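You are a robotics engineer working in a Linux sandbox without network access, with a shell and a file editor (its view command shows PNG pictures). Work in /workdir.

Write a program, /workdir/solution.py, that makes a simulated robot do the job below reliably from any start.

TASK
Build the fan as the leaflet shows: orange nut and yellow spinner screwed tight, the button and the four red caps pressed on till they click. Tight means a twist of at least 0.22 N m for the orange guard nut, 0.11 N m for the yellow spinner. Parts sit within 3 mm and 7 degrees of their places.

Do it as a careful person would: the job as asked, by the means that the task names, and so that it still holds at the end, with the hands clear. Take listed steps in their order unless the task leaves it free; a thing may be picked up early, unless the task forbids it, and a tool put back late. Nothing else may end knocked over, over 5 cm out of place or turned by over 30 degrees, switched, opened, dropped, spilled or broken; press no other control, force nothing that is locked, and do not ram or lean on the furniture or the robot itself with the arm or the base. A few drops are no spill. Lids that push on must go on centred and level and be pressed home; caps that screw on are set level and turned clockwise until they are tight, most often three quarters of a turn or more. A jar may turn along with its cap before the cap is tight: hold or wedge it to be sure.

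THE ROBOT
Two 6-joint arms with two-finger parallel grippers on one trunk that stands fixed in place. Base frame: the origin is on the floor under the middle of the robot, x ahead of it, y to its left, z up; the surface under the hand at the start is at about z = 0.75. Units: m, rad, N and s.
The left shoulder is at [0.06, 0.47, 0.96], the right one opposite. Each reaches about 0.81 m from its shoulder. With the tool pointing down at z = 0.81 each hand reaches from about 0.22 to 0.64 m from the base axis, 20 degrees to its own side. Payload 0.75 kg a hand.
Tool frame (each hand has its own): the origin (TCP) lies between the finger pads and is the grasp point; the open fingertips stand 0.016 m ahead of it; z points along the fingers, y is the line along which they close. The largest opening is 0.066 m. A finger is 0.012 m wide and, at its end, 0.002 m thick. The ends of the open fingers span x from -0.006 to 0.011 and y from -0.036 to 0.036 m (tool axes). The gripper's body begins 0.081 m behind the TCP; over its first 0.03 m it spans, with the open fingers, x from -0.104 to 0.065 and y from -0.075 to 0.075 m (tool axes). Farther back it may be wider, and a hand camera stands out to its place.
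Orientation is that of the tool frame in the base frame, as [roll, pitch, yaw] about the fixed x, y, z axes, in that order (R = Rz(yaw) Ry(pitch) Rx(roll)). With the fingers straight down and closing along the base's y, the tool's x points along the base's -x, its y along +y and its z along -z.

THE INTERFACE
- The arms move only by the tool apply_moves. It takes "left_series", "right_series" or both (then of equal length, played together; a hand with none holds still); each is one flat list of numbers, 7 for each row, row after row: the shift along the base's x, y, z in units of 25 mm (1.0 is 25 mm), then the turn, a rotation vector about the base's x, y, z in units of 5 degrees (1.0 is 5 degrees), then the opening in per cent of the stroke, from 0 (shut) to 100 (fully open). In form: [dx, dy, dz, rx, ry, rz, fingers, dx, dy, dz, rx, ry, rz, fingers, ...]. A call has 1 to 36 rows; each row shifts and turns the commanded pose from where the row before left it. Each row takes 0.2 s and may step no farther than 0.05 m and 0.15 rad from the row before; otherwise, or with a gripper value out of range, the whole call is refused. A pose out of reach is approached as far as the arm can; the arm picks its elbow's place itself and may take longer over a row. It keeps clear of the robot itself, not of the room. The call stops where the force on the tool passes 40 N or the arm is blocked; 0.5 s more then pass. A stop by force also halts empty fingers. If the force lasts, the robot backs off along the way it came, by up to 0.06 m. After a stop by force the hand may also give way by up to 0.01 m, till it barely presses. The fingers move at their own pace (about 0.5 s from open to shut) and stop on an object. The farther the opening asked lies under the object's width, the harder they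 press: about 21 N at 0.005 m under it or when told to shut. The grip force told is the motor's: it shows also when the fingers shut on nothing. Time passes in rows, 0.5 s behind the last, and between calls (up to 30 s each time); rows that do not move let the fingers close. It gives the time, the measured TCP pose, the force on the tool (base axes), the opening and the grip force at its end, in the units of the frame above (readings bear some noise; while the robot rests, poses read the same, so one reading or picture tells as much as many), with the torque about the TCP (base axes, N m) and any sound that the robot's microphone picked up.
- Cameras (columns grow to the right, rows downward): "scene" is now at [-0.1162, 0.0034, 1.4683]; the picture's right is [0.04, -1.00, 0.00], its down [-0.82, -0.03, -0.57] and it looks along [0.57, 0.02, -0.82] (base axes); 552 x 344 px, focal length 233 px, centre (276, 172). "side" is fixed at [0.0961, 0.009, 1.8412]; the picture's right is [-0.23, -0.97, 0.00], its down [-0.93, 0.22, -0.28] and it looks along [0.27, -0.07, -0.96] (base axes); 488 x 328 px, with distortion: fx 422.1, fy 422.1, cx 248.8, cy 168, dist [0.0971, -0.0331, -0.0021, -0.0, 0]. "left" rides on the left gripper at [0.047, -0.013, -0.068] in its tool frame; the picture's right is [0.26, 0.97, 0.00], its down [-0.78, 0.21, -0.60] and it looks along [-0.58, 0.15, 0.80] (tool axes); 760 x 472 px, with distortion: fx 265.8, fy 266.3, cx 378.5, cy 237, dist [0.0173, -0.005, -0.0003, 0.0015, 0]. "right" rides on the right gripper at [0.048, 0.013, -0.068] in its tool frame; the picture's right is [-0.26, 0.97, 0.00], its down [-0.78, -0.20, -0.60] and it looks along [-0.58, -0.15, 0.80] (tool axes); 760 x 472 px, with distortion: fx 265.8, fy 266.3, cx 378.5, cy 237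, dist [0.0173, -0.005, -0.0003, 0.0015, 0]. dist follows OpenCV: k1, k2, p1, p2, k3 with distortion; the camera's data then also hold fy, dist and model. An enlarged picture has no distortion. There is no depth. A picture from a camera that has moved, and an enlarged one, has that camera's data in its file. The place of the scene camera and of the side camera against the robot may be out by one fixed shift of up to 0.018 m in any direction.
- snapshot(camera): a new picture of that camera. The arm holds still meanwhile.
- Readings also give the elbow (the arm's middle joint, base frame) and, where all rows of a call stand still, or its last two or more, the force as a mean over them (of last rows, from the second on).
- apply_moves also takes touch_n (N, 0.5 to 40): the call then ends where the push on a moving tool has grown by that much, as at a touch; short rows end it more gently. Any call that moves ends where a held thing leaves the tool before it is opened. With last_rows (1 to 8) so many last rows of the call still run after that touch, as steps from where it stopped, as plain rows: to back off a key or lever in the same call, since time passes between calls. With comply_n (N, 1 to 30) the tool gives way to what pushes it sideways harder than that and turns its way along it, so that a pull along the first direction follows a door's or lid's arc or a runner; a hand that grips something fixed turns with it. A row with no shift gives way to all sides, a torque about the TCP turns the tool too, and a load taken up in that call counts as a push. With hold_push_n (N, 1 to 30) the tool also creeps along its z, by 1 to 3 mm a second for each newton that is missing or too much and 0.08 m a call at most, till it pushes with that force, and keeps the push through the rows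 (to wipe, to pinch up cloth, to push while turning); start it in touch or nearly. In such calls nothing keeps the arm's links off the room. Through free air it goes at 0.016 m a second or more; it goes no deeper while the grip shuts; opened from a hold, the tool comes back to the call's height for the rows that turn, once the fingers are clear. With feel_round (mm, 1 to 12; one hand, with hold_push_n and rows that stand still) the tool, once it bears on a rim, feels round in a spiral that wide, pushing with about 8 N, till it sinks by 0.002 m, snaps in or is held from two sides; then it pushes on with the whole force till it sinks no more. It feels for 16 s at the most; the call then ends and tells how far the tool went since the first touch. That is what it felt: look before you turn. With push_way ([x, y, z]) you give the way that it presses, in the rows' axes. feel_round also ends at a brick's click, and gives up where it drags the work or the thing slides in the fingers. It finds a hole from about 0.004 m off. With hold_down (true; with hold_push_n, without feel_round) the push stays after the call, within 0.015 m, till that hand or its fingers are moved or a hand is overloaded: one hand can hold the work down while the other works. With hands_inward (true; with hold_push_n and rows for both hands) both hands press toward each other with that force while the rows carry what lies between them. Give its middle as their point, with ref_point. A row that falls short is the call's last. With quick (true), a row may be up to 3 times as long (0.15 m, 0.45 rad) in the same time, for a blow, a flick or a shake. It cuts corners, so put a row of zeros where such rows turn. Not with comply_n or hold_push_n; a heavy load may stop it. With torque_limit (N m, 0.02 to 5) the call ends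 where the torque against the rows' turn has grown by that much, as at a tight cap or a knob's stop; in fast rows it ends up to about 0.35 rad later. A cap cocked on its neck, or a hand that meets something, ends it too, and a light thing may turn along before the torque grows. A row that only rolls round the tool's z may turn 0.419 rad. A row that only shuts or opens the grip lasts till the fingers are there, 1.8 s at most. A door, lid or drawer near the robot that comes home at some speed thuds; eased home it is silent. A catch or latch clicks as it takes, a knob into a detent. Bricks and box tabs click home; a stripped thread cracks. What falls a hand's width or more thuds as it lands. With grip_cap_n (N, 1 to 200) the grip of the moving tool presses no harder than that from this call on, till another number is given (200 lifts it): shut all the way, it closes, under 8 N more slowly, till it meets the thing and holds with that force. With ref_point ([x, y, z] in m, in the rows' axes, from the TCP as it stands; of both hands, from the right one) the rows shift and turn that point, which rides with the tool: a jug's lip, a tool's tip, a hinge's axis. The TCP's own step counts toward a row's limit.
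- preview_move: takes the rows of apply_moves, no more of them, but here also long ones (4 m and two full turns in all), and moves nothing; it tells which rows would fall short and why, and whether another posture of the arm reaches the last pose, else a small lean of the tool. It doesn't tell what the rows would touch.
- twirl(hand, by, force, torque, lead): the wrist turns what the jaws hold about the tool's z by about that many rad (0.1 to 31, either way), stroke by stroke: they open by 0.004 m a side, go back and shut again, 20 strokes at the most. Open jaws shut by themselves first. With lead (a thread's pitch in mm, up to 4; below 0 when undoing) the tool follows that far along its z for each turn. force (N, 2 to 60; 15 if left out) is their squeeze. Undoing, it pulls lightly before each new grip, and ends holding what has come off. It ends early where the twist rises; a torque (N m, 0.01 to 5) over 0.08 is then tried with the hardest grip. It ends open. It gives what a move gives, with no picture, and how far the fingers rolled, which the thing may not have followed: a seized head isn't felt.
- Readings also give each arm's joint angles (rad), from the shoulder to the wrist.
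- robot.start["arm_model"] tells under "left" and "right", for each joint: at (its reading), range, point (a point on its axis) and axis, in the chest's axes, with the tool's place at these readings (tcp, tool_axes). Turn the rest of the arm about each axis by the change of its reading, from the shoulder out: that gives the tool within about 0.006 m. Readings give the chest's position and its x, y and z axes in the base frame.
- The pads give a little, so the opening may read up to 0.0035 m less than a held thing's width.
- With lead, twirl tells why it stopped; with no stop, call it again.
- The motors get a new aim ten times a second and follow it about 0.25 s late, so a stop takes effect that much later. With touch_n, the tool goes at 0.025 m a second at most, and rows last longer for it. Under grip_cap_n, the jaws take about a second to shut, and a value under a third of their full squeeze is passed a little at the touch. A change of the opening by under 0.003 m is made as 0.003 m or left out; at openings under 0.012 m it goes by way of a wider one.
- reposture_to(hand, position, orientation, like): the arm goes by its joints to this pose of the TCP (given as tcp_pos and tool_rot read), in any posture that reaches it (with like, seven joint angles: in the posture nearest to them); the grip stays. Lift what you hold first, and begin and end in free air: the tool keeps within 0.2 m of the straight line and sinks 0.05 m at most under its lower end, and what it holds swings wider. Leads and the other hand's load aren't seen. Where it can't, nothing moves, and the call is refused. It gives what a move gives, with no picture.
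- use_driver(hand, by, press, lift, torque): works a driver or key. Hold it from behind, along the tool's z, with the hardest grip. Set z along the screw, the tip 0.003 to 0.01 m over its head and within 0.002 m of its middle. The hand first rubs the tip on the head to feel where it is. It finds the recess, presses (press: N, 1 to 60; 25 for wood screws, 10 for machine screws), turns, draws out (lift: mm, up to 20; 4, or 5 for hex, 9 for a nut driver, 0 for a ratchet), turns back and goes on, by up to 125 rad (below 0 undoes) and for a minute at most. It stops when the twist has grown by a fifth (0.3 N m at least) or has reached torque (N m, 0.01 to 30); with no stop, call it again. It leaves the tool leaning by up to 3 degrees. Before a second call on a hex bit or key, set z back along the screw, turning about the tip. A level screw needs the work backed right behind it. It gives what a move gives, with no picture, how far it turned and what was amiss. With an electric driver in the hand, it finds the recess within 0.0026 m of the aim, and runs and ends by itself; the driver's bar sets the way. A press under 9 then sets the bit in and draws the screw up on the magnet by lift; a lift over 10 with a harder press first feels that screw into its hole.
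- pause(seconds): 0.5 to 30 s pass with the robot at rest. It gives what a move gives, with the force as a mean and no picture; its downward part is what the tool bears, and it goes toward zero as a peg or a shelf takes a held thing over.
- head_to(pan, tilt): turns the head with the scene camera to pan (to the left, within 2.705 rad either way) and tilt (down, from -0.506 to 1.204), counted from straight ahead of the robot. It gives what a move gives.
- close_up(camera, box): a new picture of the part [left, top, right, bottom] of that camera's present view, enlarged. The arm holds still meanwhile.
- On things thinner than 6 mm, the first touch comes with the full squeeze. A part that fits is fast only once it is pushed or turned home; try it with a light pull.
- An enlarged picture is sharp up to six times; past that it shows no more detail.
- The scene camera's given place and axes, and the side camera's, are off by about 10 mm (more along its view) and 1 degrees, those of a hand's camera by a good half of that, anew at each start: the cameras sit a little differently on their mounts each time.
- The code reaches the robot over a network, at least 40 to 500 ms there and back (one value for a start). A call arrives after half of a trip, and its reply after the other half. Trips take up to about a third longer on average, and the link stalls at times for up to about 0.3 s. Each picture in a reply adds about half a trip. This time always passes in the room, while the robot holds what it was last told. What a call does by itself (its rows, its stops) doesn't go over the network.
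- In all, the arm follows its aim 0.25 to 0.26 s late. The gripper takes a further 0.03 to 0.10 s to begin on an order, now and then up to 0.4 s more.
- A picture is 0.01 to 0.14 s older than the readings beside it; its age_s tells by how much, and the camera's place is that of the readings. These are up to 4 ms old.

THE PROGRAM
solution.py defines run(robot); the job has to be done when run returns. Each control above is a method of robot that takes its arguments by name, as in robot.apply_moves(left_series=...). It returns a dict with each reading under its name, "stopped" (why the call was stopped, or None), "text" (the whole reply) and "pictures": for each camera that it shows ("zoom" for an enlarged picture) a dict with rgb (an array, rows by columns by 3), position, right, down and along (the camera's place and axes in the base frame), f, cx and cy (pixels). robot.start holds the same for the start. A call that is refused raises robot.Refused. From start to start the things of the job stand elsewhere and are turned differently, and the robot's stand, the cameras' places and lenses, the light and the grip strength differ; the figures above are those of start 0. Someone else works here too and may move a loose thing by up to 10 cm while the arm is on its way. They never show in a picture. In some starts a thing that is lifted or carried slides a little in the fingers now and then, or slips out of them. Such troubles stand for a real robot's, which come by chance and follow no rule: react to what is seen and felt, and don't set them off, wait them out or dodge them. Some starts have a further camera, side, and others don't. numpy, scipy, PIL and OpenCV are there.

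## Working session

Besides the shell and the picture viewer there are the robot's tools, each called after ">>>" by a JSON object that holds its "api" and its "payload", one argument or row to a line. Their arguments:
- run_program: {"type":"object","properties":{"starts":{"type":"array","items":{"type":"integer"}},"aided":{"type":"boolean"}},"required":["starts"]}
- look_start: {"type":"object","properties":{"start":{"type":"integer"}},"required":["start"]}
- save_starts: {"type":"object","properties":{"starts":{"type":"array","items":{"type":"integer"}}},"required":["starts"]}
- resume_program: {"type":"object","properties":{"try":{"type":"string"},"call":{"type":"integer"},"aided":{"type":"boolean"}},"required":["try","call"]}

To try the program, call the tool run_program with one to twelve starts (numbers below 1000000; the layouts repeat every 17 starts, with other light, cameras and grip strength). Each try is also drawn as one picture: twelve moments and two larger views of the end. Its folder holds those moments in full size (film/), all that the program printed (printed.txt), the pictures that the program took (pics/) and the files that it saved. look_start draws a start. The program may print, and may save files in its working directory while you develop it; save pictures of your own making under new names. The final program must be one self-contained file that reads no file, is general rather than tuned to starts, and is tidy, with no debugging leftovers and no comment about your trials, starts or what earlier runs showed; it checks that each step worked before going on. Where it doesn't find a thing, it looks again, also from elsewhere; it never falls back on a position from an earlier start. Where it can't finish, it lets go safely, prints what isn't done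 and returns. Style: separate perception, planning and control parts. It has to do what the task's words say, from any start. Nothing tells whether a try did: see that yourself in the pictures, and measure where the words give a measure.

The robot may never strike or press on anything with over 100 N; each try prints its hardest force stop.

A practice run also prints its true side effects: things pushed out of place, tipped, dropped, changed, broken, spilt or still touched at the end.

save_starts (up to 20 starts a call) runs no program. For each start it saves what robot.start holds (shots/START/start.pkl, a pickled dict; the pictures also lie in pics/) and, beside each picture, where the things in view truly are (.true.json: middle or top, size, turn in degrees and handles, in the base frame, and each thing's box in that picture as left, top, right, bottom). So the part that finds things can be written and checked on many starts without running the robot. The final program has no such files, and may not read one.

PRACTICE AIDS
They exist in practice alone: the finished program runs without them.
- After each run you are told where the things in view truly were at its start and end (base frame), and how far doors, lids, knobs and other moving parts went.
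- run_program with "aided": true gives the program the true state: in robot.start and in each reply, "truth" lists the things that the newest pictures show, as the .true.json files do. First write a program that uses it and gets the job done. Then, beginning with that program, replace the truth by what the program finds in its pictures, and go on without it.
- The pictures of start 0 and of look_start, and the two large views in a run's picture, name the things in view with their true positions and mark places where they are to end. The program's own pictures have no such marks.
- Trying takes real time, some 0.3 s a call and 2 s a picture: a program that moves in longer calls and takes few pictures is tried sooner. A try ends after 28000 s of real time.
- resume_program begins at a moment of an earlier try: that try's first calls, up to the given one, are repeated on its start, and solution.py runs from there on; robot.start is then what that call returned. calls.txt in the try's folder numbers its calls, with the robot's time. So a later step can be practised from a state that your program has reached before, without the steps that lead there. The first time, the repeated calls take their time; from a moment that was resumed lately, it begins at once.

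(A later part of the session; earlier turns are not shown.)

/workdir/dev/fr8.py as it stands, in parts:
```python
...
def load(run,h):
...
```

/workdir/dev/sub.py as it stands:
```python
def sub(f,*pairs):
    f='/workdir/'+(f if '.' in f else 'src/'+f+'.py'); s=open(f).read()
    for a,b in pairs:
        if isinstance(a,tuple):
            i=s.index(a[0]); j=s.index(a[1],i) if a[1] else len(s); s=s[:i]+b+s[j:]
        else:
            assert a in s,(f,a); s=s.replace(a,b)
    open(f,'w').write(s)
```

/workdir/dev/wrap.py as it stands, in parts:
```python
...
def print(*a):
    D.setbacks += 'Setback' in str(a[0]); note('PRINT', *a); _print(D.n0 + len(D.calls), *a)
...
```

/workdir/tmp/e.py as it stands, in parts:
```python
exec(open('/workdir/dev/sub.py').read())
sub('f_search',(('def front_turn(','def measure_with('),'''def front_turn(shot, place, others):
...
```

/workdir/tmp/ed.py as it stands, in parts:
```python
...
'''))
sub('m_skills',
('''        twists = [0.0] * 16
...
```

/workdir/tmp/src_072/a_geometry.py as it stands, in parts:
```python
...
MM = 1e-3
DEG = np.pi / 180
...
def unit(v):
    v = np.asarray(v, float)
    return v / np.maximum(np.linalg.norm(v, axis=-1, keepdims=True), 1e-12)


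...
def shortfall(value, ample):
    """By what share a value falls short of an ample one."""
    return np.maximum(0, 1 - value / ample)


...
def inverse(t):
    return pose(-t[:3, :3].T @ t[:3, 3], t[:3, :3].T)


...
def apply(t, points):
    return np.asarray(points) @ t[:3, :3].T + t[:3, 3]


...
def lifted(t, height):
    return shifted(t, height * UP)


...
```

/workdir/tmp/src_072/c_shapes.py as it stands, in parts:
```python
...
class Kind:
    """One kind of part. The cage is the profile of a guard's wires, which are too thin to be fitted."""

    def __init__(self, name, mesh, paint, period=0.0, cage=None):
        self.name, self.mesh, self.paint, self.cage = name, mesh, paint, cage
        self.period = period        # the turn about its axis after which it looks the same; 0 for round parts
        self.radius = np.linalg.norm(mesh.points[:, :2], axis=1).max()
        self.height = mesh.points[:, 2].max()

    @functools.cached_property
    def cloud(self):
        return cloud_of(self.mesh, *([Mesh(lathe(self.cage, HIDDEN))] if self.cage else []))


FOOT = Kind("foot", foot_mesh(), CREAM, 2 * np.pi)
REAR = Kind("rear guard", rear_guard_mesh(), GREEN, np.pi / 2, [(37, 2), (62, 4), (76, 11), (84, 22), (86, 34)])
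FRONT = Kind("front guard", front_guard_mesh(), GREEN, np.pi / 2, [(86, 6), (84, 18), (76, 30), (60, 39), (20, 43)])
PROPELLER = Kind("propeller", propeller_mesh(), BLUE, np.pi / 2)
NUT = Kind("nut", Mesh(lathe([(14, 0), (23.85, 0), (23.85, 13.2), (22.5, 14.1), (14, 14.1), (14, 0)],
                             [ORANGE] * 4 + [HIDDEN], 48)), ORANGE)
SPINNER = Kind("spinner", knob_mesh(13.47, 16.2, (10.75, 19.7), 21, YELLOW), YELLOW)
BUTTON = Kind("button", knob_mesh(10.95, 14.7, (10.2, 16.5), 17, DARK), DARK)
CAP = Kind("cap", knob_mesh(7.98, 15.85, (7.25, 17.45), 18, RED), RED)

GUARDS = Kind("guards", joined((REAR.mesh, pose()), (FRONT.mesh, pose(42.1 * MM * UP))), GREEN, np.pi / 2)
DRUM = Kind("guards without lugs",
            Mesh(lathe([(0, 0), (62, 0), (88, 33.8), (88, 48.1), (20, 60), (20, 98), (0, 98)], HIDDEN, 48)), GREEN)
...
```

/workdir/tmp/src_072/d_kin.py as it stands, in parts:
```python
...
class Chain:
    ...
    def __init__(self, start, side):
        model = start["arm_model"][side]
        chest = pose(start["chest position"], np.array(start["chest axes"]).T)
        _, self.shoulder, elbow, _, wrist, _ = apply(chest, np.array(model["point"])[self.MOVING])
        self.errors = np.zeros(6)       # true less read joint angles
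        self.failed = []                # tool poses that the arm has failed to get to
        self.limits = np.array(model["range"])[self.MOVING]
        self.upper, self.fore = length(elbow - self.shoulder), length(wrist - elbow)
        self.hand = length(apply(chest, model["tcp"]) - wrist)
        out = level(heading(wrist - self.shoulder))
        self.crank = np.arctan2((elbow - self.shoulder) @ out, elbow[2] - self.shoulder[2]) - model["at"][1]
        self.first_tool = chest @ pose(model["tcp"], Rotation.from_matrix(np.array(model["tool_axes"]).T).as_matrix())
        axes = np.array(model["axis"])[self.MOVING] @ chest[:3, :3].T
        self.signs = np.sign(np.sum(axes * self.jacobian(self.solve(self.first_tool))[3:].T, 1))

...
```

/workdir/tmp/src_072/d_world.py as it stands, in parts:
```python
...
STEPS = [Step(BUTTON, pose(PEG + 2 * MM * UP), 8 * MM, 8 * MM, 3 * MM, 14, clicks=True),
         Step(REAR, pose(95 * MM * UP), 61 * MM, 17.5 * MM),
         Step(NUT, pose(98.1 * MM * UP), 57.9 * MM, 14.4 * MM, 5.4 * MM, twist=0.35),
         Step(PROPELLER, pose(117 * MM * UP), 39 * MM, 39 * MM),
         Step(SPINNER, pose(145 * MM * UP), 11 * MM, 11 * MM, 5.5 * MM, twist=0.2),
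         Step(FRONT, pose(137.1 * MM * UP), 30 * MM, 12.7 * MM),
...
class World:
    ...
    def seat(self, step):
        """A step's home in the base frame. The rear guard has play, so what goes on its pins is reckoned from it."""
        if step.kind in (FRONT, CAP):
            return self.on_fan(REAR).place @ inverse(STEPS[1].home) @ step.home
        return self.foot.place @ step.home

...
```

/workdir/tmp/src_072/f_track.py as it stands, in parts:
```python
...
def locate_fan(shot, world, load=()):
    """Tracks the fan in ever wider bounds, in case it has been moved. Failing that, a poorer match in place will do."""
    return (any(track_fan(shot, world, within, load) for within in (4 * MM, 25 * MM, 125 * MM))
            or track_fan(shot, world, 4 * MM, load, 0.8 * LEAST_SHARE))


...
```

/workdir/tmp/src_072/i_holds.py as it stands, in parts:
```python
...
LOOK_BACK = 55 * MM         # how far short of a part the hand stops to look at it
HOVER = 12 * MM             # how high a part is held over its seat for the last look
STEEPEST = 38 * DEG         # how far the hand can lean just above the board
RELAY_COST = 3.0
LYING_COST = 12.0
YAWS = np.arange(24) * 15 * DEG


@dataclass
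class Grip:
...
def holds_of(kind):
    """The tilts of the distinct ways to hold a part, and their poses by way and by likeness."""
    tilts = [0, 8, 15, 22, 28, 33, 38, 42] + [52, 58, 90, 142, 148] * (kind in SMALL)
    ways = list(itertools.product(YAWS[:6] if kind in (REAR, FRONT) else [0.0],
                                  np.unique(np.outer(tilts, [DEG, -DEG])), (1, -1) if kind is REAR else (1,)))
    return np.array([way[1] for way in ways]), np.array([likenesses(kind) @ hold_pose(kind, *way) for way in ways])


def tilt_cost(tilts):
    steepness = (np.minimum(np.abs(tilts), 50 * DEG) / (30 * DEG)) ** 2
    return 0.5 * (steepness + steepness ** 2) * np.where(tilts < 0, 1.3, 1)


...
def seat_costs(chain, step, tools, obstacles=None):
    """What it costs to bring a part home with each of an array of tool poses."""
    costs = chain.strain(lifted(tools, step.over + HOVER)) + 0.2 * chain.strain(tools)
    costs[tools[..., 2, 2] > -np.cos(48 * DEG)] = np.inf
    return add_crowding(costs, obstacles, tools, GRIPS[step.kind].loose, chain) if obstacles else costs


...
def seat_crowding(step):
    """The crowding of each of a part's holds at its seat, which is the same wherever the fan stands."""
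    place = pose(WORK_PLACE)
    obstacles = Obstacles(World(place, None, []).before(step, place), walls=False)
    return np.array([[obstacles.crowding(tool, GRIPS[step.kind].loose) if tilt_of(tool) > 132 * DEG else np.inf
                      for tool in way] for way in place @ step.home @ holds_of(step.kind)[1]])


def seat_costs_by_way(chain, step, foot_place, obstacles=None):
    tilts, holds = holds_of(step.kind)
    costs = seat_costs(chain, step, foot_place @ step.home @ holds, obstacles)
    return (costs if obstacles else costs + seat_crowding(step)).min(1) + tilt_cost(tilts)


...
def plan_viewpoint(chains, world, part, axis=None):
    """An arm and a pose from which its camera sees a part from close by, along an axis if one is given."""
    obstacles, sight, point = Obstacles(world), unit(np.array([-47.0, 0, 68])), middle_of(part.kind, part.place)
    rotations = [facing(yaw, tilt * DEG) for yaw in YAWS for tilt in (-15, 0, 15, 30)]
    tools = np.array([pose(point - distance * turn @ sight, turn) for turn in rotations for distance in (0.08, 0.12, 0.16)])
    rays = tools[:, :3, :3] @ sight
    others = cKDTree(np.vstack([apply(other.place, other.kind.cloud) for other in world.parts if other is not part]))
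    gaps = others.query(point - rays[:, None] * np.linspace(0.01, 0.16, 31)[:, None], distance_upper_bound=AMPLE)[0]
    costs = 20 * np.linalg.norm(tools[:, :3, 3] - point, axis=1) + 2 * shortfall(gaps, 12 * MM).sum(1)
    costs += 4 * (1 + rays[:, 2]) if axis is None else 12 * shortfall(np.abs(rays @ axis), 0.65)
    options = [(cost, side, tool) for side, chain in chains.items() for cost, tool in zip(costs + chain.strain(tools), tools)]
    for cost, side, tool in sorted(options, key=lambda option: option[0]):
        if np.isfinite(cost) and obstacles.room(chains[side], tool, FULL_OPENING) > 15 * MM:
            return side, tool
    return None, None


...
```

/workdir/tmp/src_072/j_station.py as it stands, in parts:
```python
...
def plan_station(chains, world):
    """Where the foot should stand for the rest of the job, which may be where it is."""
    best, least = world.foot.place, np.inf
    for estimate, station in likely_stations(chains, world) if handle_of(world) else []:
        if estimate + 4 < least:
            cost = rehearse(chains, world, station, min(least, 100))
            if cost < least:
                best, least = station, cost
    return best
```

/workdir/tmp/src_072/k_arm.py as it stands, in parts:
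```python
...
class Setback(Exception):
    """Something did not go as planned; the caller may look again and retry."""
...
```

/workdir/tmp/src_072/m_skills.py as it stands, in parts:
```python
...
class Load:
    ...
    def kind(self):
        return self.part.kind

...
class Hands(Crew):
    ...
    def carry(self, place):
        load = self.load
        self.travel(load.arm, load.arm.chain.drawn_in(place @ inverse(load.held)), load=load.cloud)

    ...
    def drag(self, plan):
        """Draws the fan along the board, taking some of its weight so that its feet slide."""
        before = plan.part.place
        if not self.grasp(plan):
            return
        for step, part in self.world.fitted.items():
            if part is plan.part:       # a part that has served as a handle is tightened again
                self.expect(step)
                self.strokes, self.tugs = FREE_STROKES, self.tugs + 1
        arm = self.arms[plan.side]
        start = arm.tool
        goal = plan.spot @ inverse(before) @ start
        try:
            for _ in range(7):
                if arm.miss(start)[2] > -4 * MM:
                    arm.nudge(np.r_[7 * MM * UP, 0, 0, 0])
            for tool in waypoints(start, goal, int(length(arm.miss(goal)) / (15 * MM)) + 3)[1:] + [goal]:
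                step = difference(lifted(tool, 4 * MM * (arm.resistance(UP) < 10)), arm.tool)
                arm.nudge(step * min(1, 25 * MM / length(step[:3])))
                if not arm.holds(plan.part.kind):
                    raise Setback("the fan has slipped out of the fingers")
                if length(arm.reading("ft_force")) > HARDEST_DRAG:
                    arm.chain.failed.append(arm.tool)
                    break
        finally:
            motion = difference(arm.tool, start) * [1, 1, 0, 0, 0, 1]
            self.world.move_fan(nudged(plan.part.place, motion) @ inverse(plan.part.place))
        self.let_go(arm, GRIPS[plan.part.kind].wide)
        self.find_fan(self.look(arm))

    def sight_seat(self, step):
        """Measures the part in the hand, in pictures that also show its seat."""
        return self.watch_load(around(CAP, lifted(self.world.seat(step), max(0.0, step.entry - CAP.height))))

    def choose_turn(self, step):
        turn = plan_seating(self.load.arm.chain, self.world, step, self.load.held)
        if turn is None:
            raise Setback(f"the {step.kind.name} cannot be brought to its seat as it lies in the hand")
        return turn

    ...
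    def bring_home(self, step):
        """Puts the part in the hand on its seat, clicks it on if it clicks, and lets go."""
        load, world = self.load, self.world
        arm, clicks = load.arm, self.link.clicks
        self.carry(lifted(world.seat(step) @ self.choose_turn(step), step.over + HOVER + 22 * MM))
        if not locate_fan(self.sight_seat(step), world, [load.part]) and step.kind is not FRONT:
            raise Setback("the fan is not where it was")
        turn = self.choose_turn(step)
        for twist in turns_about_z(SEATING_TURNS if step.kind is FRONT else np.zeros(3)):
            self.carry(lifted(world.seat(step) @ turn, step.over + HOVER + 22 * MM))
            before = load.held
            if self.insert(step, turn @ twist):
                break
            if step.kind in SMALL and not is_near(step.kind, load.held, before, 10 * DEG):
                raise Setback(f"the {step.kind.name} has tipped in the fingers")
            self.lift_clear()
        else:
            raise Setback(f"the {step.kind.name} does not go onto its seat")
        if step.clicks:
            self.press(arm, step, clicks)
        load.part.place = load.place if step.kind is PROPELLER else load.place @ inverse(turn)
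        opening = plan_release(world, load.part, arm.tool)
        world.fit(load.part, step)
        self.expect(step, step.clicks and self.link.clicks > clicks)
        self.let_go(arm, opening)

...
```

```bash
cd /workdir; cat > tmp/e1.py <<'E'
exec(open('/workdir/dev/sub.py').read())
sub('i_holds',
('''YAWS = np.arange(24) * 15 * DEG
''','''YAWS = np.arange(24) * 15 * DEG
EYE = np.array([47, -13, -68]) * MM         # where the left hand's camera sits in the tool frame; the right mirrors it
EYE_EDGE = np.array([-0.97, 0.26, 0.08])    # the inward normal of the upper edge of its view
'''),
('''def seat_costs_by_way(chain, step, foot_place, obstacles=None):
    tilts, holds = holds_of(step.kind)
    costs = seat_costs(chain, step, foot_place @ step.home @ holds, obstacles)
    return (costs if obstacles else costs + seat_crowding(step)).min(1) + tilt_cost(tilts)
''','''@functools.cache
def sight_costs(step, mirrored):
    """A cost for each way of holding a part in which the hand's camera sees it or its seat badly."""
    tilts, holds = holds_of(step.kind)
    if step.kind is not REAR:       # seen along its axis, the spinner shows neither its tilt nor its range
        return (step.kind is SPINNER) * np.clip(-tilts / (8 * DEG), 0, 2.5)
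    tools, flip = lifted(step.home, step.over + FIRST_LOOK) @ holds, [1, -1 if mirrored else 1, 1]
    shown = [[np.mean((apply(inverse(tool), FOOT.cloud) * flip - EYE) @ EYE_EDGE > 0) for tool in way] for way in tools]
    return 20 * shortfall(np.mean(shown, 1), 0.5) ** 2


def seat_costs_by_way(chain, step, foot_place, obstacles=None):
    tilts, holds = holds_of(step.kind)
    costs = seat_costs(chain, step, foot_place @ step.home @ holds, obstacles)
    costs = costs if obstacles else costs + seat_crowding(step)
    return costs.min(1) + tilt_cost(tilts) + sight_costs(step, chain.shoulder[1] < 0)
'''),
('''HOVER = 12 * MM             # how high a part is held over its seat for the last look
''','''FIRST_LOOK = 34 * MM        # how high a part is held over the fan for the first look at its seat
HOVER = 12 * MM             # how high it is held over its seat for the last look
'''),
('''unit(np.array([-47.0, 0, 68]))''','''unit(-EYE * [1, 0, 1])'''))
sub('j_station',('if estimate + 4 < least:','if estimate < least:'))
sub('m_skills',
('''        self.carry(lifted(world.seat(step) @ self.choose_turn(step), step.over + HOVER + 22 * MM))
        if not locate_fan(self.sight_seat(step), world, [load.part]) and step.kind is not FRONT:
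''','''        self.carry(lifted(world.seat(step) @ self.choose_turn(step), step.over + FIRST_LOOK))
        if not locate_fan(self.sight_seat(step), world, [load.part]) and step.kind is not FRONT:
            arm.chain.failed.append(arm.tool)
'''),
('step.over + HOVER + 22 * MM','step.over + FIRST_LOOK'),
('''        else:
            raise Setback(f"the {step.kind.name} does not go onto its seat")''','''        else:
            arm.chain.failed.append(arm.tool)
            raise Setback(f"the {step.kind.name} does not go onto its seat")'''))
sub('d_kin',("# tool poses that the arm has failed to get to","# tool poses that the arm has failed to get to or to work in"))
E
python tmp/e1.py; cat > tmp/vis2.py <<'E'
__name__='x'
exec(open('/workdir/dev/plan1.py').read())
t,h=holds_of(REAR)
for m in (False,True):
    c=sight_costs(STEPS[1],m); print(m,[(round(a/DEG),round(b,1)) for a,b in zip(t[:30],c[:30]) if a>=0])
print(sight_costs(STEPS[4],False),sight_costs(STEPS[2],True))
E
python tmp/vis2.py; (python dev/plan1.py 9 3 4 6 12 0 1 2 5 > tmp/plan_d1.txt 2>&1 &) ; (python dev/plan1.py 8 10 11 13 14 15 16 7 > tmp/plan_d2.txt 2>&1 &)
```

```text
False [(0, np.float64(0.0)), (0, np.float64(0.0)), (8, np.float64(0.0)), (8, np.float64(0.0)), (15, np.float64(0.0)), (15, np.float64(0.0)), (22, np.float64(3.8)), (22, np.float64(0.0)), (28, np.float64(12.1)), (28, np.float64(0.0)), (33, np.float64(17.6)), (33, np.float64(0.9)), (38, np.float64(18.8)), (38, np.float64(4.5)), (42, np.float64(19.7)), (42, np.float64(9.3))]
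True [(0, np.float64(0.0)), (0, np.float64(0.0)), (8, np.float64(0.0)), (8, np.float64(0.0)), (15, np.float64(0.0)), (15, np.float64(0.0)), (22, np.float64(0.0)), (22, np.float64(3.8)), (28, np.float64(0.0)), (28, np.float64(12.1)), (33, np.float64(0.9)), (33, np.float64(17.6)), (38, np.float64(4.5)), (38, np.float64(18.8)), (42, np.float64(9.3)), (42, np.float64(19.7))]
[2.5   2.5   2.5   2.5   2.5   2.5   2.5   2.5   2.5   2.5   1.875 1.    0.    0.    0.    0.    0.    0.    0.    0.    0.    0.    0.    0.    0.   ] [0. 0. 0. 0. 0. 0. 0. 0. 0. 0. 0. 0. 0. 0. 0. 0. 0. 0. 0. 0. 0. 0. 0. 0. 0.]
```

```bash
cd /workdir; cat src/a_geometry.py src/b_mesh.py; sed -n 1,22p src/c_shapes.py; sed -n 64,129p src/c_shapes.py; cat dev/build.py
```

```text
"""Builds the desk fan as its leaflet shows.

The file has four parts: geometry and part shapes, perception, planning and control.
Lengths are in metres and angles in radians; a pose is a 4 x 4 matrix.
"""
import contextlib
import functools
import itertools
from dataclasses import dataclass, field, replace

import cv2
import numpy as np
from scipy import fft, ndimage
from scipy.spatial import cKDTree
from scipy.spatial.transform import Rotation

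# ======================================================================================
# Geometry
# ======================================================================================

MM = 1e-3
DEG = np.pi / 180
UP = np.array([0.0, 0.0, 1.0])


def unit(v):
    v = np.asarray(v, float)
    return v / np.maximum(np.linalg.norm(v, axis=-1, keepdims=True), 1e-12)


def length(v):
    return float(np.linalg.norm(v))


def wrap(angle, period=2 * np.pi):
    return (angle + period / 2) % period - period / 2


def shortfall(value, ample):
    """By what share a value falls short of an ample one."""
    return np.maximum(0, 1 - value / ample)


def heading(v):
    return float(np.arctan2(v[1], v[0]))


def level(angle):
    """The horizontal unit vector with this heading, or one for each of an array of headings."""
    return rot_z(angle)[..., 0]


def rot(vector):
    return cv2.Rodrigues(np.asarray(vector, float))[0]


def rotvec(matrix):
    return Rotation.from_matrix(matrix[:3, :3]).as_rotvec()


def rot_about(axis, angle):
    """The rotation about the x, y or z axis (0, 1 or 2) by an angle, or by each of an array of angles."""
    matrix, i, j = np.zeros((*np.shape(angle), 3, 3)), (axis + 1) % 3, (axis + 2) % 3
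    matrix[..., axis, axis], matrix[..., i, i], matrix[..., j, i] = 1, np.cos(angle), np.sin(angle)
    matrix[..., j, j], matrix[..., i, j] = matrix[..., i, i], -matrix[..., j, i]
    return matrix


def rot_y(angle):
    return rot_about(1, angle)


def rot_z(angle):
    return rot_about(2, angle)


def rot_between(a, b):
    """The smallest rotation that takes the direction a to the direction b."""
    axis = np.cross(a, b)
    if length(axis) < 1e-9:
        axis = np.cross(a, [0.6, 0.8, 0])
    return rot(unit(axis) * angle_between(a, b))


def angle_between(a, b):
    return float(np.arctan2(length(np.cross(a, b)), np.dot(a, b)))


def pose(position=(0, 0, 0), rotation=np.eye(3)):
    """A pose, or an array of poses from an array of rotations."""
    t = np.zeros((*rotation.shape[:-2], 4, 4))
    t[..., :3, :3], t[..., :3, 3], t[..., 3, 3] = rotation, position, 1
    return t


def inverse(t):
    return pose(-t[:3, :3].T @ t[:3, 3], t[:3, :3].T)


def squared(t):
    """The pose with the rounding errors taken out of its rotation."""
    return pose(t[:3, 3], rot(rotvec(t)))


def apply(t, points):
    return np.asarray(points) @ t[:3, :3].T + t[:3, 3]


def nudged(t, step):
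    """The pose shifted by step[:3] and turned about its own origin by step[3:], in the outer frame."""
    return pose(t[:3, 3] + step[:3], rot(step[3:]) @ t[:3, :3])


def shifted(t, shift):
    return pose(shift) @ t


def lifted(t, height):
    return shifted(t, height * UP)


def backed(t, distance):
    """The pose drawn back along its own z."""
    return t @ pose(-distance * UP)


def turns_about_z(angles):
    return pose(rotation=rot_z(angles))


def difference(a, b):
    """The step that nudges the pose b to the pose a."""
    return np.r_[a[:3, 3] - b[:3, 3], rotvec(a[:3, :3] @ b[:3, :3].T)]


def tilt_of(t):
    return angle_between(t[:3, 2], UP)


def righted(t):
    """The pose with its z turned straight up."""
    return pose(t[:3, 3], rot_between(t[:3, 2], UP) @ t[:3, :3])
# ======================================================================================
# Part shapes
# ======================================================================================

GREEN, BLUE, RED, ORANGE, YELLOW, DARK, CREAM, STEEL, WOOD, FINGER, HIDDEN = range(11)
BACKDROP = -1


class Mesh:
    """A painted surface of flat four-sided faces, with the edges that the faces share."""

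    def __init__(self, *lofts):
        self.lofts = lofts
        points, faces, paints, edges = [], [], [], []
        for rings, paint in lofts:
            first_point, first_face = sum(map(len, points)), sum(map(len, faces))
            bands, sides = len(rings) - 1, rings.shape[1]
            p = first_point + np.arange((bands + 1) * sides).reshape(bands + 1, sides)
            f = first_face + np.arange(bands * sides).reshape(bands, sides)
            p_next, f_before = np.roll(p, -1, 1), np.roll(f, 1, 1)
            points.append(rings.reshape(-1, 3))
            faces.append(np.stack([p[:-1], p_next[:-1], p_next[1:], p[1:]], -1).reshape(-1, 4))
            paints.append(np.repeat(np.broadcast_to(paint, bands), sides))
            edges.append(np.stack([p[:-1], p[1:], f_before, f], -1).reshape(-1, 4))
            edges.append(np.stack([p[1:-1], p_next[1:-1], f[1:], f[:-1]], -1).reshape(-1, 4))
            if np.allclose(rings[0], rings[-1]):
                edges.append(np.stack([p[0], p_next[0], f[0], f[-1]], -1))
        self.points, self.faces = np.vstack(points), np.vstack(faces)
        self.paints, edges = np.concatenate(paints), np.vstack(edges)
        # An edge is (start, end, the face on its left seen from outside, the face on its right).
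        self.edges = edges[np.linalg.norm(self.points[edges[:, 0]] - self.points[edges[:, 1]], axis=1) > 1e-7]
        quads = self.points[self.faces]
        self.normals = unit(np.cross(quads[:, 2] - quads[:, 0], quads[:, 3] - quads[:, 1]))
        self.centres = quads.mean(1)


def joined(*bodies):
    """One mesh from (mesh, pose) pairs."""
    return Mesh(*((apply(place, rings), paint) for mesh, place in bodies for rings, paint in mesh.lofts))


def circle(radius, sides):
    angles = np.arange(sides) * 2 * np.pi / sides
    return radius * np.stack([np.cos(angles), np.sin(angles)], -1)


def square(half, sides):
    """A square drawn with as many points as circle() uses; sides is a multiple of eight."""
    points = circle(1, sides)
    return half * points / np.abs(points).max(1, keepdims=True)


def loft(sections, paint, place=None):
    """Joins (outline, height) sections given in millimetres, from the underside outwards and up."""
    rings = np.array([np.c_[outline, np.full(len(outline), z)] for outline, z in sections]) * MM
    return (rings if place is None else apply(place, rings)), paint


def lathe(profile, paint, sides=32, place=None):
    """A solid of revolution from (radius, height) pairs in millimetres."""
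    return loft([(circle(r, sides), z) for r, z in profile], paint, place)


def prism(sections, paint, place=None):
    """A loft that is closed at both ends."""
    (low, z0), (high, z1) = sections[0], sections[-1]
    ends = [(np.broadcast_to(np.mean(o, 0), np.shape(o)), np.mean(z)) for o, z in ((low, z0), (high, z1))]
    return loft([ends[0], *sections, ends[1]], paint, place)


def ring(inner, outer, low, high):
    return [(inner, low), (outer, low), (outer, high), (inner, high), (inner, low)]

# Every part's own frame has its origin in the middle of its underside and z up its axis.
# The foot's origin lies under the shaft, with x towards the toe.
PIN_ANGLES = np.pi / 4 + np.arange(4) * np.pi / 2
PIN_CIRCLE = 99 * MM
WIRES = 32                              # the front guard's radial wires; there is a gap at each lug
PEG = np.array([100, 0, 20]) * MM
PAD = np.array([3.6, 0, 11]) * MM       # the middle between the finger pads, in the tool frame
TABLE_TOP, BOARD_TOP = 0.750, 0.757
BOARD_HALF = np.array([0.155, 0.4])
WORK_PLACE = np.array([0.5, 0.0, BOARD_TOP])        # the middle of the space ahead that both arms reach


def on_pin_circle(angle):
    return pose(level(angle) * PIN_CIRCLE, rot_z(angle))


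def shaft_mesh():
    """The threaded boss and the shaft on top of the motor."""
    return Mesh(lathe([(13.5, 97.3), (13.5, 112.5), (5.9, 112.5), (5.9, 117), (2.95, 117), (2.95, 155), (2, 156),
                       (0, 156)], [CREAM] * 2 + [STEEL] * 5, 24))


def propeller_mesh():
    blade = np.array([(13.4, -5.3, 5.7), (39.9, -17.9, 4.1), (47.5, -20.6, 3.9), (55, -20.7, 4), (62.3, -16.9, 4.7),
                      (68.2, -8.3, 6), (71.3, 4.5, 7.8), (70.4, 18.4, 9.8), (63.9, 32.9, 12.1), (54.4, 42.1, 14.2),
                      (46.4, 44.8, 15.4), (39, 42, 16.6), (27.5, 21.3, 15.7), (21.1, 13.4, 15), (11.3, 4.8, 14.4)])
    sections = [(blade[:, :2], blade[:, 2] - 0.6), (blade[:, :2], blade[:, 2])]
    return Mesh(lathe(ring(3.35, 16.1, 0, 28), BLUE),
                *(prism(sections, BLUE, pose(rotation=rot_z(k * np.pi / 2))) for k in range(4)))


def knob_mesh(radius, shoulder, crown, height, paint):
    """A round cap with a bevelled top and a blind hole underneath; the crown is (radius, height)."""
    return Mesh(lathe([(0, 1), (3.3, 1), (3.3, 0), (radius, 0), (radius, shoulder), crown, (0, height)],
                      [HIDDEN] * 2 + [paint] * 4))


def finger_mesh(opening):
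    """Both fingers in the tool frame. Only their slim ends are modelled closely enough to be fitted."""
    sections = [(-70, -24, 26, 9, 52), (-38, -21, 24, 5, 46), (-24, -16, 16.4, 3.9, 19.7), (16, -1.4, 8.6, -0.1, 1.6)]
    lofts = []
    for side in (1, -1):
        outlines = [((np.array([(x1, y0), (x1, y1), (x0, y1), (x0, y0)]) + [0, opening / MM / 2]) * [1, side], z)
                    for z, x0, x1, y0, y1 in sections]
        lofts.append(prism([(outline[::side], z) for outline, z in outlines], [HIDDEN] * 3 + [FINGER] * 2))
    return Mesh(*lofts)


def cloud_of(*meshes, spacing=4 * MM):
    """Points spread over the surfaces of meshes."""
    points = []
    for quad in (mesh.points[face] for mesh in meshes for face in mesh.faces):
        sides = np.linalg.norm(quad - np.roll(quad, 1, 0), axis=1)
        u, v = (np.linspace(0, 1, int(span / spacing) + 2)[:, None] for span in (sides[1::2].max(), sides[::2].max()))
        near, far = quad[0] + u * (quad[1] - quad[0]), quad[3] + u * (quad[2] - quad[3])
        points.append((near + v[:, None] * (far - near)).reshape(-1, 3))
    points = np.vstack(points)
    return points[np.unique(np.floor(points / spacing), axis=0, return_index=True)[1]]


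class Kind:
    """One kind of part. The cage is the profile of a guard's wires, which are too thin to be fitted."""

    def __init__(self, name, mesh, paint, period=0.0, cage=None):
        self.name, self.mesh, self.paint, self.cage = name, mesh, paint, cage
        self.period = period        # the turn about its axis after which it looks the same; 0 for round parts
        self.radius = np.linalg.norm(mesh.points[:, :2], axis=1).max()
        self.height = mesh.points[:, 2].max()

    def cloud(self):
        return cloud_of(self.mesh, *([Mesh(lathe(self.cage, HIDDEN))] if self.cage else []))


FOOT = Kind("foot", foot_mesh(), CREAM, 2 * np.pi)
REAR = Kind("rear guard", rear_guard_mesh(), GREEN, np.pi / 2, [(37, 2), (62, 4), (76, 11), (84, 22), (86, 34)])
FRONT = Kind("front guard", front_guard_mesh(), GREEN, np.pi / 2, [(86, 6), (84, 18), (76, 30), (60, 39), (20, 43)])
PROPELLER = Kind("propeller", propeller_mesh(), BLUE, np.pi / 2)
NUT = Kind("nut", Mesh(lathe([(14, 0), (23.85, 0), (23.85, 13.2), (22.5, 14.1), (14, 14.1), (14, 0)],
                             [ORANGE] * 4 + [HIDDEN], 48)), ORANGE)
SPINNER = Kind("spinner", knob_mesh(13.47, 16.2, (10.75, 19.7), 21, YELLOW), YELLOW)
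BUTTON = Kind("button", knob_mesh(10.95, 14.7, (10.2, 16.5), 17, DARK), DARK)
CAP = Kind("cap", knob_mesh(7.98, 15.85, (7.25, 17.45), 18, RED), RED)

GUARDS = Kind("guards", joined((REAR.mesh, pose()), (FRONT.mesh, pose(42.1 * MM * UP))), GREEN, np.pi / 2)
DRUM = Kind("guards without lugs",
            Mesh(lathe([(0, 0), (62, 0), (88, 33.8), (88, 48.1), (20, 60), (20, 98), (0, 98)], HIDDEN, 48)), GREEN)
SMALL = (NUT, SPINNER, BUTTON, CAP)
"""build.py [final] | [stop=EXPR] [resume=RUN:ACT] [extra=FILE]"""
import sys,glob,pickle,base64,zlib,re
o=dict(a.split('=',1) for a in sys.argv[1:] if '=' in a)
s='\n\n\n'.join(open(f).read().strip('\n') for f in sorted(glob.glob('/workdir/src/[a-z]_*.py')))+'\n'
if 'final' not in sys.argv:
    r=None
    if 'resume' in o:
        run,k=o['resume'].split(':'); L=pickle.load(open(glob.glob(f'/workdir/runs/{run}*')[0]+'/log.pkl','rb')); d=L['shots'][int(k[1:])]['state'] if k[0]=='s' else L['states'][int(k)]; r=base64.b64encode(zlib.compress(pickle.dumps(d))).decode(); print('resume at call',d['call'])
    s+=open('/workdir/dev/wrap.py').read().replace('@RESUME@',repr(r)).replace('@STOP@',repr(o.get('stop')))
    if 'extra' in o: s+=open(o['extra']).read()
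compile(s,'solution.py','exec'); open('/workdir/solution.py','w').write(s); print(len(s.split('\n')),'lines')
```

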